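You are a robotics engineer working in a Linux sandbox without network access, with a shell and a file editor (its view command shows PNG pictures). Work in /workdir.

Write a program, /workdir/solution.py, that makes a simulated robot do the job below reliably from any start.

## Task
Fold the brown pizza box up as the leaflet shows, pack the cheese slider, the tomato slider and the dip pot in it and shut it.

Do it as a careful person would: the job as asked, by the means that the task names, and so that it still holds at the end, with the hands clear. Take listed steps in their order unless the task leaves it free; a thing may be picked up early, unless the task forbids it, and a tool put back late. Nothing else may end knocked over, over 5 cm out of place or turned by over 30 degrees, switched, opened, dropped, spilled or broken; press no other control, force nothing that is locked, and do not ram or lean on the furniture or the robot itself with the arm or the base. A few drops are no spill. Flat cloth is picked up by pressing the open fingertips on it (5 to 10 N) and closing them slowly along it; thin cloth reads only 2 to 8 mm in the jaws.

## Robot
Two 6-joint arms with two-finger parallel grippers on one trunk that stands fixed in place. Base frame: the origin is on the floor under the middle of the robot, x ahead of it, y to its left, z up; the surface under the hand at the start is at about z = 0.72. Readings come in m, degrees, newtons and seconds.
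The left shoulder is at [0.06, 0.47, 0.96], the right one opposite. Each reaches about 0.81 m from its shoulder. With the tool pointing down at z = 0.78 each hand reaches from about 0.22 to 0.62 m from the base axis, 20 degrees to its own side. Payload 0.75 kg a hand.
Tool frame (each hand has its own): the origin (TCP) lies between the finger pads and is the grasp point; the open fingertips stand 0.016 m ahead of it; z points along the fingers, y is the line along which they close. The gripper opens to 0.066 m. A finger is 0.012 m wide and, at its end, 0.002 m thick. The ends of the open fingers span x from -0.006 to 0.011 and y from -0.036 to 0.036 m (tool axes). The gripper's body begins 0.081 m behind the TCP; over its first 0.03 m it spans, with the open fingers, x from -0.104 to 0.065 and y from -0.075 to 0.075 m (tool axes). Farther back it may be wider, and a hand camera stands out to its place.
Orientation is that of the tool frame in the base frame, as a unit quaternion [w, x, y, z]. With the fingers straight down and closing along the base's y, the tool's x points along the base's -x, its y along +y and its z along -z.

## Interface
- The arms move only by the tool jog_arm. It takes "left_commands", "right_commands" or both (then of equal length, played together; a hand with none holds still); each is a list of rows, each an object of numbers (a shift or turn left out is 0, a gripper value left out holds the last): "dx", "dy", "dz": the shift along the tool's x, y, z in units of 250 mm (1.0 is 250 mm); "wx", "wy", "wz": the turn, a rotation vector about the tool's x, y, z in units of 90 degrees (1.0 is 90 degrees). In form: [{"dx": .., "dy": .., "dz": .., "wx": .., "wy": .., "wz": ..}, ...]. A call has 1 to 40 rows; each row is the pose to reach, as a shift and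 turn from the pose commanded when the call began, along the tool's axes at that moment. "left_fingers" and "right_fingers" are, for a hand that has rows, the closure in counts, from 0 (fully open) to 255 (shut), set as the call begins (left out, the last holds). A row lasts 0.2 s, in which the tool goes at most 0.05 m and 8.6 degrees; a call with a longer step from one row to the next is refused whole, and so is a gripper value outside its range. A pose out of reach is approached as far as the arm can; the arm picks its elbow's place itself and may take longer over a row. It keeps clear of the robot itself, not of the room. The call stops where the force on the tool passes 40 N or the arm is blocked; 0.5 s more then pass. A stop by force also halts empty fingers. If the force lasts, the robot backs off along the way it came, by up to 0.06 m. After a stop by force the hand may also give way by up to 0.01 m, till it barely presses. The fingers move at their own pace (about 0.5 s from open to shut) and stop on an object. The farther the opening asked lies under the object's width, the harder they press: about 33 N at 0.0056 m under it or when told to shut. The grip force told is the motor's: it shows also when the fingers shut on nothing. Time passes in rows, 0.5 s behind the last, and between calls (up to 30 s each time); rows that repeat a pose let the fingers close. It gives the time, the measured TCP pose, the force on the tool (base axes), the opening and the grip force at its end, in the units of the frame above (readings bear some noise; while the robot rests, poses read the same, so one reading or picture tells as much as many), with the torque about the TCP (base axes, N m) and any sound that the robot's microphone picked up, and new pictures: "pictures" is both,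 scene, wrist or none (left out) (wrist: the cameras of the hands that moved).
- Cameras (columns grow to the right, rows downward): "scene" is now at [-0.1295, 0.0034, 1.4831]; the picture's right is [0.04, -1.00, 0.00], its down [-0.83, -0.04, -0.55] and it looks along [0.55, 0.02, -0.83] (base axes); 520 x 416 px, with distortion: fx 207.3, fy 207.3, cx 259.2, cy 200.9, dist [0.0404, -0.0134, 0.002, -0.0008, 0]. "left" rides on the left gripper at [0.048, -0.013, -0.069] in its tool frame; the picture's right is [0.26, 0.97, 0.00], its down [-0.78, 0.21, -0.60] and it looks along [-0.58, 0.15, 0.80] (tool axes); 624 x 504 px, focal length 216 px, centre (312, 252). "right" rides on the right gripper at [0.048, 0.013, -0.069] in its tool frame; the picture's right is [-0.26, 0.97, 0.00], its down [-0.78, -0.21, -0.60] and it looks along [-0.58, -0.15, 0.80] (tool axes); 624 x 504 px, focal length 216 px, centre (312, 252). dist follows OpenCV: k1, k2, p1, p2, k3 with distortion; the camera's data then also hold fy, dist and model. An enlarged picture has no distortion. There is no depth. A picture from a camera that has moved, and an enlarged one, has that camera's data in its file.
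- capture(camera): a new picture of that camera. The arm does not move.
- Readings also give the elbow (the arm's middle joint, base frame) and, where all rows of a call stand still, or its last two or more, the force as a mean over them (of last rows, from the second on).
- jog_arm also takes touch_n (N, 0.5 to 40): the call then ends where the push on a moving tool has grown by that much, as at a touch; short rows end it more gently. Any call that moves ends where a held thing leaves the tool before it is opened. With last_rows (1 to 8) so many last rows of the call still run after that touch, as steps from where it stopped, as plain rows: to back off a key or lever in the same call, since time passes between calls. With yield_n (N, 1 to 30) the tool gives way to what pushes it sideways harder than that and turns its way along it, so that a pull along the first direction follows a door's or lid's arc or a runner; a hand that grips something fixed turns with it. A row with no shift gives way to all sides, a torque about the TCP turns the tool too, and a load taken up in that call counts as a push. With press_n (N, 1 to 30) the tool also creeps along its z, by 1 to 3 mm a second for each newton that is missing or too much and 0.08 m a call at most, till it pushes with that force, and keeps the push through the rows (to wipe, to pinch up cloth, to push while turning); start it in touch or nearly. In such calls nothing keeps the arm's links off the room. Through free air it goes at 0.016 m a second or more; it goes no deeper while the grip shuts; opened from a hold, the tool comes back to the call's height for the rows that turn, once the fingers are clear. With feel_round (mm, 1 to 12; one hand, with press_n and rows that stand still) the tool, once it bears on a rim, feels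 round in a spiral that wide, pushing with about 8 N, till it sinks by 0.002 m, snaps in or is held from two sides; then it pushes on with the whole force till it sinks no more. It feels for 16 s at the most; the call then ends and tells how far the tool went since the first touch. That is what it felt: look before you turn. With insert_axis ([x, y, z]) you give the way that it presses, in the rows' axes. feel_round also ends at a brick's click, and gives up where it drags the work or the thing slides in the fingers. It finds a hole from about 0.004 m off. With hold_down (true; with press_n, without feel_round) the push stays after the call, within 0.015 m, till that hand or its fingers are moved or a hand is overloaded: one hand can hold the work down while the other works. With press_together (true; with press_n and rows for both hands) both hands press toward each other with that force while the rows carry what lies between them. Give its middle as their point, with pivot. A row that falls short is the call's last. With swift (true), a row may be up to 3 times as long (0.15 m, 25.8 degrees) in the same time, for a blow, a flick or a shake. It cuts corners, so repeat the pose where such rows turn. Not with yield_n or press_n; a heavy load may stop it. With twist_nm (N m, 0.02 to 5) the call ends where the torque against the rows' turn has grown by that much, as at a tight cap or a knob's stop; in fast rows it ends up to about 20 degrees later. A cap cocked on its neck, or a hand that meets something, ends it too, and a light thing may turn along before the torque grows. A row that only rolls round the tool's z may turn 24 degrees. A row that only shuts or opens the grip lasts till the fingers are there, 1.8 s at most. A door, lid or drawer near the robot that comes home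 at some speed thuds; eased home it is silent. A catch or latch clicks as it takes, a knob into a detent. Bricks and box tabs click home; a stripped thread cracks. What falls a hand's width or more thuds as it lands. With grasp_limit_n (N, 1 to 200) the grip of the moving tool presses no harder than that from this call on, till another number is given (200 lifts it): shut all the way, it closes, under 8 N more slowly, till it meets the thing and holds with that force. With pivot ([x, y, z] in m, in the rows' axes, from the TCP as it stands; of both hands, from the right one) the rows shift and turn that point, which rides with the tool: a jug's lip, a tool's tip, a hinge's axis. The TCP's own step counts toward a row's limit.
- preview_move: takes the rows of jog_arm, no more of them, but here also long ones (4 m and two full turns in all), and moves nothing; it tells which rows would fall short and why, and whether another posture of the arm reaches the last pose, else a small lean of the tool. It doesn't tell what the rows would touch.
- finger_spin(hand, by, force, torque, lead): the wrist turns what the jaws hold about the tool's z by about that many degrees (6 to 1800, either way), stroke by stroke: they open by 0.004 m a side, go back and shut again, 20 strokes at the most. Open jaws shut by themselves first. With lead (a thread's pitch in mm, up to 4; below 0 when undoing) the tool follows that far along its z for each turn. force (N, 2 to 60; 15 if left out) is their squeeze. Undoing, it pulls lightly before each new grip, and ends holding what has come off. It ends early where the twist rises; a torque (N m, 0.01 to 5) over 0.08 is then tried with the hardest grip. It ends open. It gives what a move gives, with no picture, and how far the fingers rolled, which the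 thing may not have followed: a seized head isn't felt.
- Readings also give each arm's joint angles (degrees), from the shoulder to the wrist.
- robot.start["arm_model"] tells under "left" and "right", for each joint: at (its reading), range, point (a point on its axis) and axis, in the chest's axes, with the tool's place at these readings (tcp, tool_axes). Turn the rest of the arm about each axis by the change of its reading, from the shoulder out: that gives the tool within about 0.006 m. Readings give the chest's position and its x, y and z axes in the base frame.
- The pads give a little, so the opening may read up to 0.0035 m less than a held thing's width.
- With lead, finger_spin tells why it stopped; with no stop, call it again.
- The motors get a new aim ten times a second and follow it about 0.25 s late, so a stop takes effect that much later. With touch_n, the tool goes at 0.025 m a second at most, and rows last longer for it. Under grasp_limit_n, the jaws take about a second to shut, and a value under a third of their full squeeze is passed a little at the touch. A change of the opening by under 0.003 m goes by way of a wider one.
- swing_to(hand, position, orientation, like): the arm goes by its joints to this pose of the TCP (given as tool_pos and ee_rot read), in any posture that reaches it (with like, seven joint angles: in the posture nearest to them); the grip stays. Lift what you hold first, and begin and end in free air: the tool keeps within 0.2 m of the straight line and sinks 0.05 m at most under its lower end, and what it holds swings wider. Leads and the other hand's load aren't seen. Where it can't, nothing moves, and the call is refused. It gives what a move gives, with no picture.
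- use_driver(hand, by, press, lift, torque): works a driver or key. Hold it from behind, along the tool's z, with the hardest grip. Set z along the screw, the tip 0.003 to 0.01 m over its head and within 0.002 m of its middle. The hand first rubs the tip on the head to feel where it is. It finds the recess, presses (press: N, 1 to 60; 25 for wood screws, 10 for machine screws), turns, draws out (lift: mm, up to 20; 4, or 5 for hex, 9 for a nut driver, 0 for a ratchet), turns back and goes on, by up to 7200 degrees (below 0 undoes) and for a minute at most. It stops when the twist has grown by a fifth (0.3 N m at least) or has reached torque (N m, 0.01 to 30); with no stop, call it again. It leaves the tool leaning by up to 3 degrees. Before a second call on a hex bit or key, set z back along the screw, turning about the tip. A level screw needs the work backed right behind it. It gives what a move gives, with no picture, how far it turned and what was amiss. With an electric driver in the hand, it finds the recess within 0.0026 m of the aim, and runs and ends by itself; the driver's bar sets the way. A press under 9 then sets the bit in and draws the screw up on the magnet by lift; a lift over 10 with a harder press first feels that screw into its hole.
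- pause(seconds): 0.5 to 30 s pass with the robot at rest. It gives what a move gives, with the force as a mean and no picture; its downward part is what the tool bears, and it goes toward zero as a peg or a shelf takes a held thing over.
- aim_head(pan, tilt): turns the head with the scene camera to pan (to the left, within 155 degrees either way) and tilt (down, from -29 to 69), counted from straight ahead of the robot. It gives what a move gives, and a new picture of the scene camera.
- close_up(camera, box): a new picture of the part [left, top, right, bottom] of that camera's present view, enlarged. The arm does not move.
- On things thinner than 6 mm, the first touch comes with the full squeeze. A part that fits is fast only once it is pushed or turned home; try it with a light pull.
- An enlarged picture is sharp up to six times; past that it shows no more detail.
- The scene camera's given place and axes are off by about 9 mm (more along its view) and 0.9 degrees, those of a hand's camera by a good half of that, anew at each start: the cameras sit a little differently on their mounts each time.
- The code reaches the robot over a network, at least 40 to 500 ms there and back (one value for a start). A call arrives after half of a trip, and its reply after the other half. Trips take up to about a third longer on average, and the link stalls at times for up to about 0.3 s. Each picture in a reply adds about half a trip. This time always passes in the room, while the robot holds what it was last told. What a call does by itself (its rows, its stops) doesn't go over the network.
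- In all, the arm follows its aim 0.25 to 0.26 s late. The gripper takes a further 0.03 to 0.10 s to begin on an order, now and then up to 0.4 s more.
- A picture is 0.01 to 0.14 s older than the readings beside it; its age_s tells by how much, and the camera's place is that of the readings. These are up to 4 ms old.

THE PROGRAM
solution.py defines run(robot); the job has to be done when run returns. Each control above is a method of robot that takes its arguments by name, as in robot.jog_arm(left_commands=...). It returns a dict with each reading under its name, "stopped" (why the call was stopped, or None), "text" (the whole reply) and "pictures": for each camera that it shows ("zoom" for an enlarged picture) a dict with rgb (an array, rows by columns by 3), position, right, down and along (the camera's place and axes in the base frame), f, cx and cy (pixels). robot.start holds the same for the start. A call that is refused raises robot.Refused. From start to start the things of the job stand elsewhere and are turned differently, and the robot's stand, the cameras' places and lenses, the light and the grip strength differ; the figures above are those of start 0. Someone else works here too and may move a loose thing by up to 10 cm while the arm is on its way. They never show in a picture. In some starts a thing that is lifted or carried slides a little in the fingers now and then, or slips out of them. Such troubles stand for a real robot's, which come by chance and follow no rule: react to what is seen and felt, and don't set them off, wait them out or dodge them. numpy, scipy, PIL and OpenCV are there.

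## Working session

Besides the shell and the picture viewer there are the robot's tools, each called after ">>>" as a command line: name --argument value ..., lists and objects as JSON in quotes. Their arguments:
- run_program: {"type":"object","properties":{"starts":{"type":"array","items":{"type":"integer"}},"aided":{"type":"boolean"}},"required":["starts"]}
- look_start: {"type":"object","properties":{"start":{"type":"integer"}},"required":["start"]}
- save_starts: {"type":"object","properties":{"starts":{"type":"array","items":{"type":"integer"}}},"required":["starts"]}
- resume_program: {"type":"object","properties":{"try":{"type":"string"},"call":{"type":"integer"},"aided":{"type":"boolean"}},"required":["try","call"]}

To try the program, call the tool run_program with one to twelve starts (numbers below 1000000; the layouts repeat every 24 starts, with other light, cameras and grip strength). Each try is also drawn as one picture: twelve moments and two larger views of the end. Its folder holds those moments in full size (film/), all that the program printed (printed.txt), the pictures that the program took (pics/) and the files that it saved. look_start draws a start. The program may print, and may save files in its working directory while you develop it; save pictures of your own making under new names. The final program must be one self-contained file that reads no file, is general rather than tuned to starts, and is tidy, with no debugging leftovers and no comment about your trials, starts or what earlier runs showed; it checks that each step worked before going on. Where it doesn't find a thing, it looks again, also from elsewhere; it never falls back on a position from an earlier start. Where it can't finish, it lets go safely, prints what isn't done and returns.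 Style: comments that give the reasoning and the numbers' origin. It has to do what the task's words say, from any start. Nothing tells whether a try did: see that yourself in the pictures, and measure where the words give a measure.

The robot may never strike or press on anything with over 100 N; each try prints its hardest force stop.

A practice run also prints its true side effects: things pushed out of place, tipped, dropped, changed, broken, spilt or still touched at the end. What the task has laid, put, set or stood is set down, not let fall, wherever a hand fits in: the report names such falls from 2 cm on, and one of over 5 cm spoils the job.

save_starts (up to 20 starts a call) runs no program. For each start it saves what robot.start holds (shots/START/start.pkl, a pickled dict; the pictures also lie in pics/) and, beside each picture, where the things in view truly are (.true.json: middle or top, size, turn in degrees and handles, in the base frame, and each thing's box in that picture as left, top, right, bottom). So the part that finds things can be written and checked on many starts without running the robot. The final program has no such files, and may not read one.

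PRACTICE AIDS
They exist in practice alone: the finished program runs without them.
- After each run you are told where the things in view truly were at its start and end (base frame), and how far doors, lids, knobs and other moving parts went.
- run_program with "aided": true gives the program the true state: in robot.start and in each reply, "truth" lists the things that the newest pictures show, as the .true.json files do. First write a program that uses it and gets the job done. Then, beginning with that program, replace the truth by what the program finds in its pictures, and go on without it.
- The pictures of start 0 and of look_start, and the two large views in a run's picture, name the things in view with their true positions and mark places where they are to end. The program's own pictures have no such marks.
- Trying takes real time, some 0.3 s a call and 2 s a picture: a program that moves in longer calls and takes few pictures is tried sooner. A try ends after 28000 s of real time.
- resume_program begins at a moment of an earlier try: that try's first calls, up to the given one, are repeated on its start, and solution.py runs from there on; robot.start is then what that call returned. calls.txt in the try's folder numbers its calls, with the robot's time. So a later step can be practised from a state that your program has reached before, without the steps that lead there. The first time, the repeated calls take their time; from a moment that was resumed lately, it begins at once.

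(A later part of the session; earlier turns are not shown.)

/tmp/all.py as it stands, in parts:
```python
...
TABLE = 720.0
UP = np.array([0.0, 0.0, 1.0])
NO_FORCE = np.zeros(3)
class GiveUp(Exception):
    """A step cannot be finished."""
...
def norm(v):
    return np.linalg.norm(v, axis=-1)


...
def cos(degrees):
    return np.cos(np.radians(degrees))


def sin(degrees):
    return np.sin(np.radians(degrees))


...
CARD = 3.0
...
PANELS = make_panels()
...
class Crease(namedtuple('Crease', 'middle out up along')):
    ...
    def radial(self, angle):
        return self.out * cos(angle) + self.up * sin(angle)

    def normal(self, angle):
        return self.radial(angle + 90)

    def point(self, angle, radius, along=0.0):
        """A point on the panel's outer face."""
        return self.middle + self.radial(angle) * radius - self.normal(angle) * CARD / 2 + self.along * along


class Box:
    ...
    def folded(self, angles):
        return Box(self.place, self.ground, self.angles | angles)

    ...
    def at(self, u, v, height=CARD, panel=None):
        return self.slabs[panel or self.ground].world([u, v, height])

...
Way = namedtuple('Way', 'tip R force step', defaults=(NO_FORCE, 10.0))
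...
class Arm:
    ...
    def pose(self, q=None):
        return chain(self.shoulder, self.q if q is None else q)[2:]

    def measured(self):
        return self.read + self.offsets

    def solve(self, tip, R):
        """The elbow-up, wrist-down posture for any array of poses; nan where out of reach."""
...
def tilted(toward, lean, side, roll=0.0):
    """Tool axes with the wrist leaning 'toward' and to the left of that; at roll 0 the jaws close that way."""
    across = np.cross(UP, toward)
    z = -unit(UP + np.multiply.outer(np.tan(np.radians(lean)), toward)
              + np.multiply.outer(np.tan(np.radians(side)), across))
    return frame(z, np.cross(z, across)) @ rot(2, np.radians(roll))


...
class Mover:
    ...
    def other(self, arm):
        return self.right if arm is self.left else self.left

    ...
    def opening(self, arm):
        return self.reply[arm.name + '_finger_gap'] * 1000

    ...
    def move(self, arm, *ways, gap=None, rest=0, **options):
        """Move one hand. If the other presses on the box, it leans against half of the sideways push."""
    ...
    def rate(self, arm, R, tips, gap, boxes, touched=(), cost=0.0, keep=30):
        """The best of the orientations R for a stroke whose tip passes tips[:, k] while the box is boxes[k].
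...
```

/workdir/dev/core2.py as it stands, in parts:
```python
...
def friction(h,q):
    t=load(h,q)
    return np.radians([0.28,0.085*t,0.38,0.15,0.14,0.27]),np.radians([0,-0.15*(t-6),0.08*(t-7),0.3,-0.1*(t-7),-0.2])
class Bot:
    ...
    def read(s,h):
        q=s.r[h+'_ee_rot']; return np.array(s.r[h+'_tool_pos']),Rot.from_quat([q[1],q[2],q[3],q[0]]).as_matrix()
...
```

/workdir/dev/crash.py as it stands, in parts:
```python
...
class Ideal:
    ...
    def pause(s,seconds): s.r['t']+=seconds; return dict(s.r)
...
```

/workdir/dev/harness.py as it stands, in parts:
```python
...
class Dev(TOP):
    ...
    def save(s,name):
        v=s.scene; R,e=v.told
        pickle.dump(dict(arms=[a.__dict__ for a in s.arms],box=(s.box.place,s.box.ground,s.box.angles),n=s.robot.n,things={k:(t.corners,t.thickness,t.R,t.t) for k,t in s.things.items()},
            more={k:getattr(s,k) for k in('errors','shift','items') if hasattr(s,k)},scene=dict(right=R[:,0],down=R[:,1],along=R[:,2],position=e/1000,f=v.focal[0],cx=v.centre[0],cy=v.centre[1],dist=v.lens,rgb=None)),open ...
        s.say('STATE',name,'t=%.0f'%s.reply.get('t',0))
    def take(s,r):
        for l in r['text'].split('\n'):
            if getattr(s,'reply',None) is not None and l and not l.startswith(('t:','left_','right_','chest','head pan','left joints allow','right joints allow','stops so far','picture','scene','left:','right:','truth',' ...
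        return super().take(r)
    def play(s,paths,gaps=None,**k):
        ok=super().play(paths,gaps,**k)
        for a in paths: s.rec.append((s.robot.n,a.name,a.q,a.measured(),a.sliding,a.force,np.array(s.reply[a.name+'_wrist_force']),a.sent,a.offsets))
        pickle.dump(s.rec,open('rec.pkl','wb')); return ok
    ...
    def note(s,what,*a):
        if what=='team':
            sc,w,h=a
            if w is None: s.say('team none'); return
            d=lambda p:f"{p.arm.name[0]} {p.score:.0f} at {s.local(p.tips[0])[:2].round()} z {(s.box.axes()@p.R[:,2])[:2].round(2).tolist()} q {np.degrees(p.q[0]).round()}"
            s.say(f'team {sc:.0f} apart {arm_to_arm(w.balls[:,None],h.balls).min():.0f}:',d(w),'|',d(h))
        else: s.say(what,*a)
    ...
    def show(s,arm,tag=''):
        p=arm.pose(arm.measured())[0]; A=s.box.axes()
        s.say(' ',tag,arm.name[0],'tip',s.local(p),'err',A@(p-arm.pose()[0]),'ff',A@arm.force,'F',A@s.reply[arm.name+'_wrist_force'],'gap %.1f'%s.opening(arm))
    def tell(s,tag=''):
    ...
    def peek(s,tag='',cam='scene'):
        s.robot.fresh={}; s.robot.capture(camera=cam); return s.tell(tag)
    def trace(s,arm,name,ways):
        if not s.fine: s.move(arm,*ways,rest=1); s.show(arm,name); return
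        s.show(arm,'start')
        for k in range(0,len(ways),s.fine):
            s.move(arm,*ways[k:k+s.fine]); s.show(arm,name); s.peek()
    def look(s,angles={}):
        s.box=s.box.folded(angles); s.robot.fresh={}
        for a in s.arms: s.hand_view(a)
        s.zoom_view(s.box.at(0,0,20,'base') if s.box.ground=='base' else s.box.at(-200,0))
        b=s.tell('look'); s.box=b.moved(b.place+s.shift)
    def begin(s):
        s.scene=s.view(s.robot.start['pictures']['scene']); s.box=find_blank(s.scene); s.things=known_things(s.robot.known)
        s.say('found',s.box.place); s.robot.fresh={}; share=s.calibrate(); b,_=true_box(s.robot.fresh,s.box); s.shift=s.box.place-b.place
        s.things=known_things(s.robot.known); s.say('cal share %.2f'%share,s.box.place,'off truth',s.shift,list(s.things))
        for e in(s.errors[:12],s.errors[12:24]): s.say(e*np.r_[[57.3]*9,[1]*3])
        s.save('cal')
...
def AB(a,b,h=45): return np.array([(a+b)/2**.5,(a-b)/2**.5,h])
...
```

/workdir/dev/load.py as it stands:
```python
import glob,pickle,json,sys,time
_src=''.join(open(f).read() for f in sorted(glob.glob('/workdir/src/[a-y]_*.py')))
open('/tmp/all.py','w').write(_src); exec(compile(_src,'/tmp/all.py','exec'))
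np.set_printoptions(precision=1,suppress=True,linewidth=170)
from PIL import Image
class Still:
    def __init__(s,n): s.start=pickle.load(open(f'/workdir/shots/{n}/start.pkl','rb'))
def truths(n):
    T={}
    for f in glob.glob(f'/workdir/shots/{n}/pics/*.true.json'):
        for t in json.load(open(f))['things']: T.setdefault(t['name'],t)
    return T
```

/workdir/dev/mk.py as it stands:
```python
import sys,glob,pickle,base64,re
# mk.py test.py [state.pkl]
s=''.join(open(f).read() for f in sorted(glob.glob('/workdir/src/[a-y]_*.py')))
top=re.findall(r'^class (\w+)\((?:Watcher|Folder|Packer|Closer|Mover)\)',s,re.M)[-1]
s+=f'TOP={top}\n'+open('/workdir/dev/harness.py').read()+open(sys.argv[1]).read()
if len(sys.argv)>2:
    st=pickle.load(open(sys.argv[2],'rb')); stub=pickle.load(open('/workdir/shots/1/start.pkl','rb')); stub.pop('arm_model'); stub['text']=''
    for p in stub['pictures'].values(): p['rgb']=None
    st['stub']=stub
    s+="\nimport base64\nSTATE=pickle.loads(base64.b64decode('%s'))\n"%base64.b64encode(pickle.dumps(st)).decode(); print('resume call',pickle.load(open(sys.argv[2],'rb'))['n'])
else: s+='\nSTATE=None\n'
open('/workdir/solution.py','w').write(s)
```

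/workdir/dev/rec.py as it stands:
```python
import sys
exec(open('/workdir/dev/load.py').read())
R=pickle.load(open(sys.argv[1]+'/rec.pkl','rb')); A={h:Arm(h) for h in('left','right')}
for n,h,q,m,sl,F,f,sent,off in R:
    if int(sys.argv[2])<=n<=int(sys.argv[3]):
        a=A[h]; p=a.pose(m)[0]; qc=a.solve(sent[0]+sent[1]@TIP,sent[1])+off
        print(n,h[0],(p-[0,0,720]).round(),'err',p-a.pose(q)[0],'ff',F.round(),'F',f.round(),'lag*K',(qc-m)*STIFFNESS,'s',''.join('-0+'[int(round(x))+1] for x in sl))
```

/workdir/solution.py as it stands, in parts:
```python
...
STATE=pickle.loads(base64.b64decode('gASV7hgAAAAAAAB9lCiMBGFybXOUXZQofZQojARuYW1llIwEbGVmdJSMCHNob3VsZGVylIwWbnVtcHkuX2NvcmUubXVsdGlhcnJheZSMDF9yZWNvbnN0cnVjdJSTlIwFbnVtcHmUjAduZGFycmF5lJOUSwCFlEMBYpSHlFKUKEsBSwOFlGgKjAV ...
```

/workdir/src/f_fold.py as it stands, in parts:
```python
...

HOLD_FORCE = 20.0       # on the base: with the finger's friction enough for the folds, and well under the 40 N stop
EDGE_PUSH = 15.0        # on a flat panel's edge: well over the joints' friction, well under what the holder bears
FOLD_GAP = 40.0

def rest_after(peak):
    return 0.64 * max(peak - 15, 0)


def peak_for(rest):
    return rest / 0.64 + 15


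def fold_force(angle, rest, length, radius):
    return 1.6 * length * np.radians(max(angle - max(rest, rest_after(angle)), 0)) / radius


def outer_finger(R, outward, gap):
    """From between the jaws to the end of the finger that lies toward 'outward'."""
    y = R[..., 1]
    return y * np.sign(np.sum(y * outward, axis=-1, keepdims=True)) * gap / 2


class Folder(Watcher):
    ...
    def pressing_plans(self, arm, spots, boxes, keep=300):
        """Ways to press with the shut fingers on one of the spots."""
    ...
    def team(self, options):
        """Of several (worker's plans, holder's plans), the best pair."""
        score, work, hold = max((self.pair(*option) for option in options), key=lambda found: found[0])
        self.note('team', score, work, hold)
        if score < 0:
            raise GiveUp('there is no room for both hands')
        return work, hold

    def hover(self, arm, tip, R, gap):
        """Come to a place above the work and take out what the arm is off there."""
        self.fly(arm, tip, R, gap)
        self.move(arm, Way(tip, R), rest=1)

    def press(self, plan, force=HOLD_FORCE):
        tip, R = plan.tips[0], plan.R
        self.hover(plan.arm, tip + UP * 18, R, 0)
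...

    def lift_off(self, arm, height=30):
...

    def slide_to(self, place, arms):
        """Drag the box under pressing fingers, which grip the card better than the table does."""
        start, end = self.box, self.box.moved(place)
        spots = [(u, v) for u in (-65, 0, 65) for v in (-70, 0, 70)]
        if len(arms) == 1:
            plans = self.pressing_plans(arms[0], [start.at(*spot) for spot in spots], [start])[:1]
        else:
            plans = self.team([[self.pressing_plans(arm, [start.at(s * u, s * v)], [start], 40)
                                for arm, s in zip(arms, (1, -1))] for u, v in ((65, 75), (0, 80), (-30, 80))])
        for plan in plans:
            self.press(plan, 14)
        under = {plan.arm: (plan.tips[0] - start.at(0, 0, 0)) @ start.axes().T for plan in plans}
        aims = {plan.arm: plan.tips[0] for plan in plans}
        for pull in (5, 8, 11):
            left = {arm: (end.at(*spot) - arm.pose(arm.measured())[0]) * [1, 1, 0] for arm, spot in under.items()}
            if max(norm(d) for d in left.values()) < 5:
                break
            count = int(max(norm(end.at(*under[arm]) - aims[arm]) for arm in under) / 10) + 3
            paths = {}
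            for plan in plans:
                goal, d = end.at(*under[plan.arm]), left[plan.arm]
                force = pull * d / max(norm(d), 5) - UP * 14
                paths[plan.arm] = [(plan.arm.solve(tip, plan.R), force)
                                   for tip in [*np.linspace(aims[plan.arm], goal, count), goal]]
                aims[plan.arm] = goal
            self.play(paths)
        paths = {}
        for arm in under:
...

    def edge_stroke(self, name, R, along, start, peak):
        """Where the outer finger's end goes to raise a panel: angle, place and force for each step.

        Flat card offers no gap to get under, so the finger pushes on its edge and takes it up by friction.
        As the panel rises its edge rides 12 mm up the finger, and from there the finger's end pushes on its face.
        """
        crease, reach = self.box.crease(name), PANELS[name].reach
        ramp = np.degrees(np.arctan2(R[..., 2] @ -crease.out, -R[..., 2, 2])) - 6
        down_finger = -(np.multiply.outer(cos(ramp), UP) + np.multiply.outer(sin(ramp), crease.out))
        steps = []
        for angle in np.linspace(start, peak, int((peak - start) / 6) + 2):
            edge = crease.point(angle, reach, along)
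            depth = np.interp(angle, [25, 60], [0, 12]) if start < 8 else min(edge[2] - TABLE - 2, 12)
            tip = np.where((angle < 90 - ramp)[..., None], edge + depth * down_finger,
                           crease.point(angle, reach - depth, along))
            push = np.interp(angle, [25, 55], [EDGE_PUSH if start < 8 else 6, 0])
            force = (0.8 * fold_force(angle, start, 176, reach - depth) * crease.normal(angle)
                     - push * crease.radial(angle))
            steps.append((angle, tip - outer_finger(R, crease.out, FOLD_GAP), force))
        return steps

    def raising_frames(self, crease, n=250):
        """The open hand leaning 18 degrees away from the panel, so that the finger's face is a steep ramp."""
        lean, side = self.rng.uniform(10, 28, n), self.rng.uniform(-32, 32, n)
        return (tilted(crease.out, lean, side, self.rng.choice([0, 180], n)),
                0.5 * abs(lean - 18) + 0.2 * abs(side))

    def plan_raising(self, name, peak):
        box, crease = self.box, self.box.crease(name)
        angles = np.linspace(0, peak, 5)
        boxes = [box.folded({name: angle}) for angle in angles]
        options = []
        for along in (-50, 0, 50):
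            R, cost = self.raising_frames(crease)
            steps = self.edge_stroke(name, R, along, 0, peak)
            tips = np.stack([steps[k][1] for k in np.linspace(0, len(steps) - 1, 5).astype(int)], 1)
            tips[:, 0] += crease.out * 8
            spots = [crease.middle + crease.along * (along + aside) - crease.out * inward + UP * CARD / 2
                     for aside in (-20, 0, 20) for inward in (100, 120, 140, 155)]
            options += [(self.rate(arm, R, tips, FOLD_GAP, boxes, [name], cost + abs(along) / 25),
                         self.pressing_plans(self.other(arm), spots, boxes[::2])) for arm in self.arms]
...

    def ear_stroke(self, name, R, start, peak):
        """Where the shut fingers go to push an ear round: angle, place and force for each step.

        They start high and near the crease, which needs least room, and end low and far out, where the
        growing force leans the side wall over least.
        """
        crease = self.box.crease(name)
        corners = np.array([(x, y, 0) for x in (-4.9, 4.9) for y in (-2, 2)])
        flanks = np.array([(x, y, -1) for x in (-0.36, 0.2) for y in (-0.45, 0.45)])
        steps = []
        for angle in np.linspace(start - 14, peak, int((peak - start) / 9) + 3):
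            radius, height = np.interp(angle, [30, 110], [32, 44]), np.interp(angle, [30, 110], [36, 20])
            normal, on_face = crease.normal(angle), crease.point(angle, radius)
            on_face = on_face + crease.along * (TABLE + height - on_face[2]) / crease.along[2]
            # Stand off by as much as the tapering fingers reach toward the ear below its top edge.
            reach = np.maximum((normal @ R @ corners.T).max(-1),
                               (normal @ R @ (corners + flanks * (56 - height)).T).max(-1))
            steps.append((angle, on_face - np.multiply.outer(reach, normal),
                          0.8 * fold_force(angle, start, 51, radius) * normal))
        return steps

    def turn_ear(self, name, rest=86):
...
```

>>> resume_program --try "022_start1" --call 52 --aided true

```text
start 1: the program ran to its end; ended at 263 s after 86 calls; force stops 0; side effects: slider box is still touched; picture: runs/026_start1/film.png
truly, at the start (base frame, m): brown pizza box middle [0.288, -0.219, 0.721], turned 149.0 degrees; cheese slider middle [0.539, 0.097, 0.745], turned 143.0 degrees; brown pizza box inside top [0.287, -0.221, 0.723], turned 149.0 degrees; tomato slider middle [0.487, 0.027, 0.745], turned -177.0 degrees; dip pot middle [0.592, 0.168, 0.738], turned 143.0 degrees; brown pizza box front wall middle [0.35, -0.118, 0.721], turned to -0.0 degrees (shut 90.0, open 0.0); brown pizza box left front ear middle [0.455, -0.184, 0.721], turned to -0.0 degrees (shut 90.0, open 0.0); brown pizza box left side middle [0.394, -0.284, 0.721], turned to 0.0 degrees (shut 90.0, open 0.0); brown pizza box wall top middle [0.366, -0.091, 0.721], turned to -0.0 degrees (shut 90.0, open 0.0); brown pizza box inner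 wall middle [0.382, -0.065, 0.721], turned to -0.0 degrees (shut 90.0, open 0.0); brown pizza box right front ear middle [0.243, -0.055, 0.721], turned to -0.0 degrees (shut 90.0, open 0.0); order tray middle [0.539, 0.097, 0.724], turned 143.0 degrees; brown pizza box back wall middle [0.226, -0.321, 0.721], turned to -0.0 degrees (shut 90.0, open 0.0); brown pizza box right side middle [0.182, -0.155, 0.721], turned to 0.0 degrees (shut 90.0, open 0.0); brown pizza box left back ear middle [0.333, -0.384, 0.721], turned to 0.0 degrees (shut 90.0, open 0.0); pizza box leaflet middle [0.407, -0.51, 0.853], turned -131.0 degrees
truly, at the end (base frame, m): brown pizza box middle [0.322, -0.169, 0.721], turned 127.0 degrees; cheese slider middle [0.551, 0.104, 0.745], turned 144.0 degrees; brown pizza box inside top [0.321, -0.17, 0.723], turned 127.0 degrees; tomato slider middle [0.499, 0.033, 0.745], turned -176.0 degrees; dip pot middle [0.603, 0.175, 0.738], turned 144.0 degrees; brown pizza box left side middle [0.397, -0.268, 0.725], turned to 7.0 degrees (shut 90.0, open 0.0); brown pizza box right side middle [0.248, -0.07, 0.722], turned to 0.4 degrees (shut 90.0, open 0.0); brown pizza box left back ear middle [0.302, -0.339, 0.725], turned to 0.2 degrees (shut 90.0, open 0.0); brown pizza box back wall middle [0.227, -0.241, 0.721], turned to 0.1 degrees (shut 90.0, open 0.0); brown pizza box front wall middle [0.418, -0.098, 0.722], turned to 0.2 degrees (shut 90.0, open 0.0); brown pizza box right front ear middle [0.342, 0.001, 0.722], turned to 0.4 degrees (shut 90.0, open 0.0); brown pizza box left front ear middle [0.491, -0.198, 0.725], turned to 0.4 degrees (shut 90.0, open 0.0); brown pizza box wall top middle [0.442, -0.079, 0.722], turned to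 -0.1 degrees (shut 90.0, open 0.0); pizza box leaflet middle [0.407, -0.51, 0.853], turned -131.0 degrees; brown pizza box left lid wing middle [0.201, -0.402, 0.722], turned to 0.0 degrees (shut 90.0, open 0.0); brown pizza box inner wall middle [0.467, -0.061, 0.722], turned to -0.1 degrees (shut 90.0, open 0.0)
truly, parts that move: brown pizza box front wall turns from 90 (shut) to 0 (open) degrees: -0 at the start, -0 to 0.3 on the way, 0.2 at the end; brown pizza box left front ear turns from 90 (shut) to 0 (open) degrees: -0 at the start, -0 to 0.4 on the way, 0.4 at the end; brown pizza box left side turns from 90 (shut) to 0 (open) degrees: 0 at the start, 0 to 24.9 on the way, 7 at the end; brown pizza box wall top turns from 90 (shut) to 0 (open) degrees: -0 at the start, -0.1 to -0 on the way, -0.1 at the end; brown pizza box inner wall turns from 90 (shut) to 0 (open) degrees: -0 at the start, -0.1 to -0 on the way, -0.1 at the end; brown pizza box right front ear turns from 90 (shut) to 0 (open) degrees: -0 at the start, -0 to 0.5 on the way, 0.4 at the end; brown pizza box back wall turns from 90 (shut) to 0 (open) degrees: -0 at the start, -0 to 0.1 on the way, 0.1 at the end; brown pizza box right side turns from 90 (shut) to 0 (open) degrees: 0 at the start, 0 to 0.4 on the way, 0.4 at the end
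```

```bash
cd /workdir; cat $(ls -d runs/*|tail -1)/log.txt | cut -c1-200
```

```text
52 team 75 apart 30: r 22 at [ -50. -140.] z [0.12, 0.19] q [ 20.  28. 122.  28.  29. -42.] | l 23 at [-30.  44.] z [-0.37, -0.45] q [-66.  60.  62. -31.  29.   5.]
56 == cont lean 12
59 edge r 53.7 z 1.5 true 0.2 lag 1.3 dg 1.1 grip 4.0 F [10.5  8.6]
60 a 8.0 N 7 r 53.5 z 6.9 true 5.7 lag 1.5 dg 1.3 grip 5.2 F [10.7 -4.8]
61 a 14.0 N 7 r 53.4 z 12.1 true 11.1 lag 1.5 dg 1.6 grip 4.7 F [11.  -4.4]
62 a 20.0 N 7 r 33.2 z 17.5 true 0.1 lag 17.4 dg 0.0 grip 0.0 F [ 0.6 -3. ]
66    T look [ 325.9 -164.7   37.8]  
66 == cont
69 edge r 54.2 z 1.3 true 0.1 lag 1.2 dg 1.1 grip 3.9 F [10.1  7.1]
70 a 8.0 N 7 r 53.9 z 6.4 true 5.4 lag 1.2 dg 1.3 grip 4.4 F [10.8 -4.4]
71 a 14.0 N 7 r 53.7 z 11.5 true 10.9 lag 1.1 dg 1.3 grip 4.6 F [ 9.8 -5. ]
72 a 20.0 N 7 r 36.0 z 16.9 true 0.0 lag 16.9 dg 0.0 grip 0.0 F [ 0.7 -2. ]
76    T look [ 325.5 -164.5   37.7]  
76 == steps
79 edge r 54.0 z 1.1 true -0.0 lag 1.1 dg 1.3 grip 4.6 F [10.2 10.5]
80 a 0.0 N 7 r 53.8 z 1.1 true 0.0 lag 1.1 dg 1.3 grip 4.7 F [9.9 1.5]
81 a 3.0 N 7 r 53.4 z 1.1 true 0.1 lag 1.0 dg 1.6 grip 4.6 F [10.3 -3.6]
82 a 6.0 N 7 r 53.7 z 3.4 true 2.3 lag 1.2 dg 1.3 grip 4.9 F [10.1 -4.6]
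83 a 8.0 N 7 r 53.7 z 4.3 true 3.4 lag 1.1 dg 1.6 grip 5.0 F [10.7 -4.3]
84 a 9.5 N 7 r 53.6 z 6.5 true 5.6 lag 1.1 dg 1.6 grip 4.8 F [11.4 -4.4]
85 a 11.0 N 7 r 53.5 z 7.7 true 6.7 lag 1.3 dg 1.6 grip 4.8 F [11.4 -4.7]
86 a 12.5 N 7 r 53.6 z 8.7 true 7.9 lag 1.2 dg 1.6 grip 5.2 F [11.3 -4.7]
87 a 14.0 N 7 r 53.8 z 10.1 true 9.3 lag 1.2 dg 1.6 grip 5.3 F [10.8 -5.5]
88 a 15.5 N 7 r 53.9 z 11.4 true 10.7 lag 1.1 dg 1.6 grip 5.3 F [10.7 -5.2]
89 a 17.0 N 7 r 53.6 z 12.6 true 11.8 lag 1.3 dg 1.6 grip 5.3 F [10.6 -5.2]
90 a 18.5 N 7 r 53.6 z 13.6 true 13.0 lag 1.2 dg 1.6 grip 5.2 F [11.1 -5.5]
91 a 20.0 N 7 r 53.6 z 14.7 true 14.1 lag 1.3 dg 1.6 grip 5.0 F [11.5 -5.8]
92 a 21.5 N 7 r 33.7 z 16.6 true 0.3 lag 16.3 dg 0.0 grip 0.0 F [ 1.2 -2.5]
96    T look [ 325.1 -164.3   37.7]  
96 == turning
99 edge r 53.7 z 1.5 true 0.2 lag 1.3 dg 1.3 grip 4.2 F [11.2  4. ]
100 a 0.0 N 7 r 53.5 z 1.4 true 0.2 lag 1.2 dg 1.6 grip 5.1 F [11.3 -1.5]
101 a 3.0 N 7 r 53.5 z 1.7 true 0.7 lag 1.1 dg 1.3 grip 5.0 F [ 9.9 -3.8]
102 a 6.0 N 7 r 53.5 z 4.4 true 3.7 lag 0.8 dg 1.3 grip 4.5 F [10.1 -3.9]
103 a 8.0 N 7 r 53.5 z 6.5 true 5.8 lag 1.0 dg 1.3 grip 4.1 F [ 9.7 -4. ]
104 a 9.5 N 7 r 53.5 z 8.1 true 7.4 lag 1.0 dg 1.3 grip 4.5 F [10.3 -4.5]
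105 a 11.0 N 7 r 53.4 z 9.6 true 9.2 lag 0.8 dg 1.3 grip 4.1 F [ 9.5 -5.9]
106 a 12.5 N 7 r 53.3 z 11.7 true 11.5 lag 0.7 dg 1.3 grip 4.6 F [ 9.4 -5.4]
107 a 14.0 N 7 r 53.3 z 12.9 true 12.6 lag 0.9 dg 1.3 grip 4.4 F [ 9.3 -5.7]
108 a 15.5 N 7 r 36.1 z 13.9 true 0.0 lag 13.9 dg 0.0 grip 0.0 F [-0.3 -2.1]
112    T look [ 325.1 -163.9   37.7]  
112 == N11
115 edge r 53.1 z 1.0 true -0.0 lag 1.0 dg 2.1 grip 7.3 F [16.3  7. ]
116 a 0.0 N 11 r 52.7 z 1.0 true 0.0 lag 1.0 dg 2.4 grip 8.6 F [18.  -3.7]
117 a 3.0 N 11 r 52.8 z 2.6 true 1.5 lag 1.2 dg 2.4 grip 7.7 F [16.7 -4.4]
118 a 6.0 N 11 r 52.8 z 5.9 true 4.8 lag 1.3 dg 2.4 grip 7.6 F [16.4 -4.4]
119 a 8.0 N 11 r 52.6 z 8.2 true 7.3 lag 1.2 dg 2.1 grip 7.4 F [16.  -4.2]
120 a 9.5 N 11 r 52.7 z 9.6 true 8.9 lag 1.1 dg 2.1 grip 7.1 F [16.  -4.7]
121 a 11.0 N 11 r 52.5 z 11.0 true 10.3 lag 1.2 dg 2.1 grip 7.2 F [15.2 -3.8]
122 a 12.5 N 11 r 52.4 z 12.1 true 11.4 lag 1.2 dg 2.1 grip 7.2 F [15.6 -4.8]
123 a 14.0 N 11 r 52.3 z 12.1 true 11.6 lag 1.0 dg 2.1 grip 7.2 F [15.9 -4. ]
124 a 15.5 N 11 r 52.2 z 14.1 true 13.6 lag 1.1 dg 2.1 grip 6.9 F [15.5 -3.4]
125 a 17.0 N 11 r 52.0 z 14.8 true 14.4 lag 1.1 dg 2.1 grip 7.5 F [15.5 -4.3]
126 a 18.5 N 11 r 52.1 z 16.1 true 15.6 lag 1.2 dg 2.1 grip 6.9 F [14.9 -5.4]
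127 a 20.0 N 11 r 52.1 z 17.1 true 17.1 lag 0.9 dg 2.1 grip 6.9 F [14.9 -3.9]
128 a 21.5 N 11 r 52.1 z 18.9 true 18.8 lag 1.1 dg 2.1 grip 7.3 F [14.9 -3. ]
129 a 23.0 N 11 r 51.9 z 20.4 true 20.6 lag 1.0 dg 2.1 grip 6.8 F [14.9 -2.9]
130 a 24.5 N 11 r 52.1 z 21.6 true 21.7 lag 1.2 dg 2.1 grip 7.0 F [14.8 -2.5]
131 a 26.0 N 11 r 52.2 z 22.9 true 23.3 lag 1.1 dg 2.1 grip 6.2 F [14.  -2.8]
132 a 27.5 N 11 r 52.1 z 24.3 true 24.9 lag 1.1 dg 2.1 grip 6.6 F [14.8 -3. ]
133 a 29.0 N 11 r 29.5 z 25.3 true 8.0 lag 17.6 dg 0.0 grip 0.0 F [ 0.3 -2.6]
134 a 30.5 N 11 r 29.5 z 25.4 true 8.0 lag 17.7 dg 0.0 grip 0.0 F [-0.2 -2.9]
138    T look [ 323.7 -162.9   37.2]  S-=7
138 END t=261
```

```bash
cd /workdir; python3 dev/rec.py runs/025_start1 71 86 | cut -c1-150; python3 dev/rec.py runs/026_start1 113 137 | grep ' l ' | sed -n '1~4p' | cut -c1-150
```

```text
71 r [ 373. -301.   13.] err [-1.9  0.5 -1.5] ff [0. 0. 0.] F [-2. -1.  1.] lag*K [ 0.   0.9  0.4  0.4  0.1 -0.1] s ++0++0
72 r [ 369. -296.    3.] err [-2.2  0.6  1.1] ff [-6.  7. -6.] F [  9. -13.  11.] lag*K [ 4.3  3.9  1.6  1.7  0.6 -0.2] s ++++++
72 l [ 275. -146.    5.] err [-1.2  3.6 -1.3] ff [  3.  -4. -20.] F [-6.  6. 17.] lag*K [ 1.5  8.5  6.4  0.5 -1.2  0.1] s +--+-+
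73 r [ 368. -295.    3.] err [-2.7  1.   1.3] ff [-6.  7.  0.] F [  8. -14.  -3.] lag*K [ 4.3 -1.6 -0.5  1.7  0.5  0. ] s +--+++
73 l [ 275. -146.    5.] err [-1.3  3.7 -1.2] ff [  3.  -4. -20.] F [-6.  7. 18.] lag*K [ 1.5  8.5  6.5  0.5 -1.3  0.1] s +--+-+
74 r [ 368. -295.    4.] err [-2.5  1.2 -0.9] ff [-6.  7. -0.] F [  8. -10.  -4.] lag*K [ 4.  -3.1  0.3  1.5  0.9 -0.1] s +-00++
74 l [ 275. -145.    5.] err [-1.4  3.9 -1.2] ff [  3.  -4. -20.] F [-5.  6. 17.] lag*K [ 1.5  8.5  6.5  0.5 -1.4  0.1] s +--+-+
75 r [ 368. -295.    7.] err [-2.6  0.9 -0.8] ff [-6.  7. -0.] F [ 10. -10.  -4.] lag*K [ 4.  -3.   1.   1.3  0.7 -0.1] s +-0-++
75 l [ 274. -145.    5.] err [-1.5  3.9 -1.3] ff [  3.  -4. -20.] F [-6.  6. 18.] lag*K [ 1.5  8.5  6.5  0.6 -1.4  0.1] s +--+-+
76 r [ 368. -295.    8.] err [-2.9  1.1 -1.4] ff [-6.  7. -1.] F [11. -9. -5.] lag*K [ 4.  -3.5  1.6  1.3  0.7 -0. ] s +-+-++
76 l [ 274. -145.    5.] err [-1.5  3.9 -1.3] ff [  3.  -4. -20.] F [-6.  7. 18.] lag*K [ 1.5  8.5  6.4  0.6 -1.5  0.1] s +--+-+
77 r [ 367. -294.    9.] err [-4.   1.8 -1.1] ff [-7.  9. -1.] F [ 11. -15.  -3.] lag*K [ 5.5 -1.2  2.   2.3  0.8 -0. ] s +0++++
77 l [ 275. -146.    5.] err [-0.8  3.4 -1.1] ff [  4.  -5. -20.] F [-6.  5. 17.] lag*K [ 1.9  8.4  5.7  0.6 -1.2  0.1] s +--0-+
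78 r [ 359. -287.    9.] err [-11.2   9.   -1. ] ff [-9. 12. -1.] F [  9. -16.   1.] lag*K [ 5.6  0.8  1.8  2.   0.4 -0.1] s ++++++
78 l [ 277. -145.    5.] err [ 1.1  3.9 -1.2] ff [  5.  -6. -20.] F [-6.  8. 16.] lag*K [ 2.2  8.2  5.4  0.3 -1.5  0.1] s +--0-+
79 r [ 354. -280.    8.] err [-17.   16.4  -1.9] ff [-10.  13.  -2.] F [  9. -13.   2.] lag*K [ 5.   1.4  1.4  1.8  0.7 -0.2] s ++++++
79 l [ 280. -146.    5.] err [ 4.6  3.2 -0.9] ff [  5.  -7. -20.] F [-6.  4. 17.] lag*K [ 2.3  7.9  4.8  0.6 -0.9  0.1] s +--0-+
80 r [ 374. -304.   25.] err [-3.6  1.  -2.5] ff [0. 0. 0.] F [ 0.  0. -4.] lag*K [-0.7 -4.6 -1.6  0.1  0.2  0. ] s --0-++
80 l [ 280. -144.    5.] err [ 3.9  4.9 -1.2] ff [ -0.  -0. -20.] F [ 3. -7. 16.] lag*K [-0.8 11.  10.2  0.5  0.6  0.1] s -+++++
84 r [ 356. -284.   12.] err [-2.1  0.1 -2.2] ff [0. 0. 0.] F [2. 0. 2.] lag*K [-0.   1.6 -1.1  0.4  0.8  0. ] s ++++-+
85 r [ 357. -284.   14.] err [-1.5 -0.2  0. ] ff [0. 0. 0.] F [-1. -1. -1.] lag*K [-0.3 -1.4 -0.3  0.2 -0.7  0. ] s -0-+++
86 r [ 353. -277.    3.] err [-1.3  1.3  1.1] ff [-4.  6. -6.] F [10. -9.  3.] lag*K [ 3.4  2.5  3.6  1.4 -0.5 -0.1] s ++++++
86 l [ 280. -144.    5.] err [ 3.6  5.5 -1.1] ff [  2.  -3. -20.] F [-5.  8. 18.] lag*K [ 0.7  9.   6.1  0.3 -1.   0.1] s +--+-+
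115 l [ 274. -145.    4.] err [-1.7  4.  -1.5] ff [  3.  -4. -20.] F [-7. 12. 21.] lag*K [ 1.7  8.5  5.4  0.9 -1.4 -0. ] s +--0-+
119 l [ 275. -146.    5.] err [-1.4  3.7 -1.3] ff [  3.  -4. -20.] F [-8. 10. 19.] lag*K [ 1.7  8.2  6.1  1.  -1.5 -0. ] s +--0-+
123 l [ 275. -146.    5.] err [-1.2  3.5 -1.3] ff [  3.  -4. -20.] F [-8.  8. 19.] lag*K [ 1.7  8.1  6.3  1.  -1.5 -0. ] s +--0-+
127 l [ 275. -146.    4.] err [-1.3  3.3 -1.4] ff [  3.  -4. -20.] F [-5.  6. 18.] lag*K [ 1.5  7.9  6.6  1.  -1.5 -0. ] s +--0-+
131 l [ 275. -146.    4.] err [-1.1  3.2 -1.6] ff [  3.  -4. -20.] F [-4.  3. 18.] lag*K [ 1.3  8.   6.4  1.  -1.2 -0. ] s +--0-+
135 l [ 275. -146.    4.] err [-1.1  3.  -1.4] ff [ -0.  -0. -20.] F [ 4. -9. 14.] lag*K [-0.4 11.   9.4  1.   0.9  0. ] s -+++++
```

```bash
cd /workdir; python3 - <<'E'
s=open('src/f_fold.py').read()
s=s.replace("""HOLD_FORCE = 20.0       # on the base: with the finger's friction enough for the folds, and well under the 40 N stop
EDGE_PUSH = 15.0        # on a flat panel's edge: well over the joints' friction, well under what the holder bears
""","""HOLD_FORCE = 24.0       # on the base: with the finger's friction enough for the folds, and well under the 40 N stop
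EDGE_PUSH = 11.5        # on a flat panel's edge: enough to lift it past its yield, less than the holder bears
""")
a=s.index("        for pull in (5, 8, 11):"); b=s.index("        paths = {}\n        for arm in under:")
s=s[:a]+"""        for _ in range(3):
            left = {arm: (end.at(*spot) - arm.pose(arm.measured())[0]) * [1, 1, 0] for arm, spot in under.items()}
            if max(norm(d) for d in left.values()) < 5:
                break
            count = int(max(norm(d) for d in left.values()) / 10) + 3
            paths = {}
            for plan in plans:
                arm, d = plan.arm, left[plan.arm]
                tips = np.linspace(aims[arm], aims[arm] + d * (0.6 if arm.force[:2].any() else 1), count)
                paths[arm] = [(arm.solve(tip, plan.R), 2.5 * d / max(norm(d), 5) - UP * 12) for tip in [*tips, tips[-1]]]
                aims[arm] = tips[-1]
            self.play(paths)
            self.note('slide', [(end.at(*spot) - arm.pose(arm.measured())[0]) for arm, spot in under.items()])
"""+s[b:]
s=s.replace("self.press(plan, 14)","self.press(plan, 12)")
a=s.index("    def edge_stroke("); b=s.index("    def ear_stroke(")
s=s[:a]+'''    def edge_stroke(self, name, R, along, start, peak):
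        """Where the outer finger's end goes to raise a panel whose edge is off the table: angle, place, force.

        The finger's face takes the edge up by friction. As the panel rises its edge rides 12 mm up the
        finger, and from there the finger's end pushes on its face.
        """
        crease, reach = self.box.crease(name), PANELS[name].reach
        ramp = np.degrees(np.arctan2(R[..., 2] @ -crease.out, -R[..., 2, 2]))
        down_finger = -(np.multiply.outer(cos(ramp), UP) + np.multiply.outer(sin(ramp), crease.out))
        steps = []
        for angle in np.linspace(start, peak, int((peak - start) / 6) + 2):
            edge = crease.point(angle, reach, along)
            depth = np.interp(angle, [start + 15, start + 50], [min(reach * sin(start), 12), 12])
            tip = np.where((angle < 90 - ramp)[..., None], edge + depth * down_finger,
                           crease.point(angle, reach - depth, along))
            force = (0.8 * fold_force(angle, start, 176, reach - depth) * crease.normal(angle)
                     - np.interp(angle, [25, 55], [6, 0]) * crease.radial(angle))
            steps.append((angle, tip - outer_finger(R, crease.out, FOLD_GAP), force))
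        return steps

    def raising_frames(self, crease, n=250):
        """The open hand leaning 15 degrees away from the panel, so that the finger's face is a steep ramp."""
        lean, side = self.rng.uniform(8, 24, n), self.rng.uniform(-28, 28, n)
        return (tilted(crease.out, lean, side, self.rng.choice([0, 180], n)),
                0.5 * abs(lean - 15) + 0.3 * abs(side))

    def plan_raising(self, name, peak):
        box, crease = self.box, self.box.crease(name)
        angles = np.r_[np.linspace(0, peak, 5), 0]
        boxes = [box.folded({name: angle}) for angle in angles]
        options = []
        for along in (-50, 0, 50):
            R, cost = self.raising_frames(crease)
            steps = self.edge_stroke(name, R, along, 0, peak)
            tips = np.stack([steps[k][1] for k in np.r_[np.linspace(0, len(steps) - 1, 5), 0].astype(int)], 1)
            tips[:, 0] += crease.out * 8
            tips[:, -1] += UP * 15 - crease.out * 30        # where the soft arm jumps to if the finger slips off
            spots = [crease.middle + crease.along * (along + aside) - crease.out * inward + UP * CARD / 2
                     for aside in (-20, 0, 20) for inward in (100, 120, 140, 155)]
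            options += [(self.rate(arm, R, tips, FOLD_GAP, boxes, [name], cost + abs(along) / 25),
                         self.pressing_plans(self.other(arm), spots, boxes[:5:2])) for arm in self.arms]
        return self.team(options)

    def engage_edge(self, arm, R, tip, force, outward):
        """Bring the finger down beside the edge, onto the table if the edge is low, and up to it."""
        low = tip[2] - abs(R[2, 1]) * FOLD_GAP / 2 < TABLE + 2
        tip, down = tip + UP * 4.9 * abs(R[2, 0]), -UP * 5 * low
        self.hover(arm, tip + outward * 8 + UP * 12, R, FOLD_GAP)
        self.move(arm, Way(tip + outward * 7, R, NO_FORCE, 5), Way(tip + outward * 7, R, down), Way(tip, R, down, 4),
                  Way(tip, R, force + down), rest=1)

    def loosen(self, arm, R, name, along):
        """Flat card offers no gap to get under: push hard on its edge and lift it just past its yield.

        The finger's very end holds it to about 25 degrees, which leaves the edge some millimetres up.
        """
        crease, reach = self.box.crease(name), PANELS[name].reach
        ways = [Way(crease.point(angle, reach, along) - outer_finger(R, crease.out, FOLD_GAP), R,
                    fold_force(angle, 0, 176, reach) * crease.normal(angle) - EDGE_PUSH * crease.radial(angle))
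                for angle in np.arange(0, 27.1, 3)]
        self.engage_edge(arm, R, ways[0].tip, ways[0].force, crease.out)
        self.trace(arm, name, ways)
        self.move(arm, Way(ways[-1].tip, R), Way(ways[-1].tip + crease.out * 16, R))

    def raise_panel(self, name, rest, slack, dwell=0):
        """Fold a panel up from the table and past its place, until it stays within 'slack' of 'rest'."""
        peak = peak_for(rest)
        work, hold = self.plan_raising(name, peak)
        arm, R = work.arm, work.R
        along = (work.tips[2] - self.box.crease(name).middle) @ self.box.crease(name).along
        self.press(hold)
        for _ in range(4):
            start = self.box.angles[name]
            if start < 3:
                self.loosen(arm, R, name, along)
                start = 4
            steps = self.edge_stroke(name, R, along, start, peak)
            self.engage_edge(arm, R, *steps[0][1:], self.box.crease(name).out)
            self.trace(arm, name, [Way(tip, R, force) for _, tip, force in steps])
            if dwell:
                self.take(self.robot.pause(seconds=dwell))
            back = [tip for angle, tip, _ in steps if angle > rest_after(peak) - 20][::-3]
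            self.move(arm, *[Way(tip, R, step=20) for tip in back[1:]], Way(back[-1] - R[:, 2] * 50, R, step=20))
            self.look({name: rest_after(peak)})
            now = self.box.angles[name]
            if now > rest - slack:
                self.lift_off(hold.arm)
                return
            if now > rest / 2:
                peak += min((rest - now) / 0.64, 15)
        raise GiveUp(f'the {name} does not stay up')

'''+s[b:]
open('src/f_fold.py','w').write(s)
s=open('dev/harness.py').read()
s=s.replace("""s.move(arm,*ways[k:k+s.fine]); s.show(arm,name); s.peek()""","""s.robot.fresh={}; s.move(arm,*ways[k:k+s.fine],pictures='scene'); s.show(arm,'%s=%s'%(name,s.robot.fresh.get(name,{}).get('now')))""")
s=s.replace("""'gap %.1f'%s.opening(arm))""","""'gap %.1f'%s.opening(arm),'grip',s.reply[arm.name+'_grip_force'])""")
open('dev/harness.py','w').write(s)
E
cat > dev/t1.py <<'E'
def test(d):
    if not STATE: d.begin()
    d.slide_to(AB(85,355),d.arms); d.look(); d.save('placed')
    d.fine=5
    d.raise_panel('side-',79,6,dwell=10); d.save('side1')
    d.raise_panel('side+',79,6,dwell=20); d.save('side2')
    d.fine=0
    d.slide_to(AB(92,405),[d.right]); d.look()
    for e in('front ear+','front ear-','back ear-','back ear+'): d.turn_ear(e)
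    d.save('ears')
E
python3 dev/mk.py dev/t1.py runs/022_start1/state_cal.pkl; N=4 python3 dev/crash.py
```

```text
resume call 39
127   back ear+ r tip [-57.9  66.   23.4] err [1.4 3.5 0.8] ff [ 0.8  1.4 -0.3] F [-0.1 -0.   0.8] gap 0.0 grip 0.1
129 STATE ears t=258
129 END t=258
```

>>> resume_program --try "022_start1" --call 39 --aided true

```text
start 1: the program ran to its end; ended at 454 s after 133 calls; force stops 1, the hardest at 40 N; side effects: slider box is still touched; picture: runs/027_start1/film.png
truly, at the start (base frame, m): brown pizza box middle [0.288, -0.219, 0.721], turned 149.0 degrees; cheese slider middle [0.539, 0.097, 0.745], turned 143.0 degrees; brown pizza box inside top [0.287, -0.221, 0.723], turned 149.0 degrees; tomato slider middle [0.487, 0.027, 0.745], turned -177.0 degrees; dip pot middle [0.592, 0.168, 0.738], turned 143.0 degrees; brown pizza box front wall middle [0.35, -0.118, 0.721], turned to -0.0 degrees (shut 90.0, open 0.0); brown pizza box left front ear middle [0.455, -0.184, 0.721], turned to -0.0 degrees (shut 90.0, open 0.0); brown pizza box left side middle [0.394, -0.284, 0.721], turned to 0.0 degrees (shut 90.0, open 0.0); brown pizza box wall top middle [0.366, -0.091, 0.721], turned to -0.0 degrees (shut 90.0, open 0.0); brown pizza box inner wall middle [0.382, -0.065, 0.721], turned to -0.0 degrees (shut 90.0, open 0.0); brown pizza box right front ear middle [0.243, -0.055, 0.721], turned to -0.0 degrees (shut 90.0, open 0.0); order tray middle [0.539, 0.097, 0.724], turned 143.0 degrees; brown pizza box back wall middle [0.226, -0.321, 0.721], turned to -0.0 degrees (shut 90.0, open 0.0); brown pizza box right side middle [0.182, -0.155, 0.721], turned to 0.0 degrees (shut 90.0, open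 0.0); brown pizza box left back ear middle [0.333, -0.384, 0.721], turned to 0.0 degrees (shut 90.0, open 0.0); pizza box leaflet middle [0.407, -0.51, 0.853], turned -131.0 degrees
truly, at the end (base frame, m): brown pizza box middle [0.327, -0.221, 0.721], turned 131.0 degrees; cheese slider middle [0.539, 0.097, 0.745], turned 143.0 degrees; brown pizza box inside top [0.326, -0.222, 0.723], turned 131.0 degrees; tomato slider middle [0.487, 0.027, 0.745], turned -177.0 degrees; brown pizza box front wall middle [0.416, -0.142, 0.722], turned to 0.0 degrees (shut 90.0, open 0.0); brown pizza box left side middle [0.394, -0.297, 0.749], turned to 80.1 degrees (shut 90.0, open 0.0); brown pizza box right front ear middle [0.333, -0.05, 0.722], turned to 0.1 degrees (shut 90.0, open 0.0); brown pizza box wall top middle [0.44, -0.122, 0.722], turned to -0.0 degrees (shut 90.0, open 0.0); brown pizza box left front ear middle [0.482, -0.219, 0.749], turned to -0.3 degrees (shut 90.0, open 0.0); brown pizza box right side middle [0.245, -0.128, 0.722], turned to 0.2 degrees (shut 90.0, open 0.0); brown pizza box inner wall middle [0.462, -0.102, 0.722], turned to -0.0 degrees (shut 90.0, open 0.0); brown pizza box back wall middle [0.237, -0.3, 0.721], turned to 0.0 degrees (shut 90.0, open 0.0); brown pizza box left back ear middle [0.305, -0.375, 0.749], turned to -0.3 degrees (shut 90.0, open 0.0); brown pizza box right back ear middle [0.157, -0.205, 0.722], turned to 0.2 degrees (shut 90.0, open 0.0); brown pizza box lid middle [0.152, -0.375, 0.721], turned to -0.0 degrees (shut 90.0, open 0.0); brown pizza box left lid wing middle [0.224, -0.463, 0.722], turned to 0.2 degrees (shut 90.0, open 0.0)
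truly, parts that move: brown pizza box front wall turns from 90 (shut) to 0 (open) degrees: -0 at the start, -0 to 0.2 on the way, 0 at the end; brown pizza box left front ear turns from 90 (shut) to 0 (open) degrees: -0 at the start, -11.1 to -0 on the way, -0.3 at the end; brown pizza box left side turns from 90 (shut) to 0 (open) degrees: 0 at the start, 0 to 140.1 on the way, 80.1 at the end; brown pizza box wall top turns from 90 (shut) to 0 (open) degrees: -0 at the start, -0 to -0 on the way, -0 at the end; brown pizza box inner wall turns from 90 (shut) to 0 (open) degrees: -0 at the start, -0 to -0 on the way, -0 at the end; brown pizza box right front ear turns from 90 (shut) to 0 (open) degrees: -0 at the start, -0 to 0.2 on the way, 0.1 at the end; brown pizza box back wall turns from 90 (shut) to 0 (open) degrees: -0 at the start, -0 to 0.1 on the way, 0 at the end; brown pizza box right side turns from 90 (shut) to 0 (open) degrees: 0 at the start, 0 to 1.3 on the way, 0.2 at the end
```

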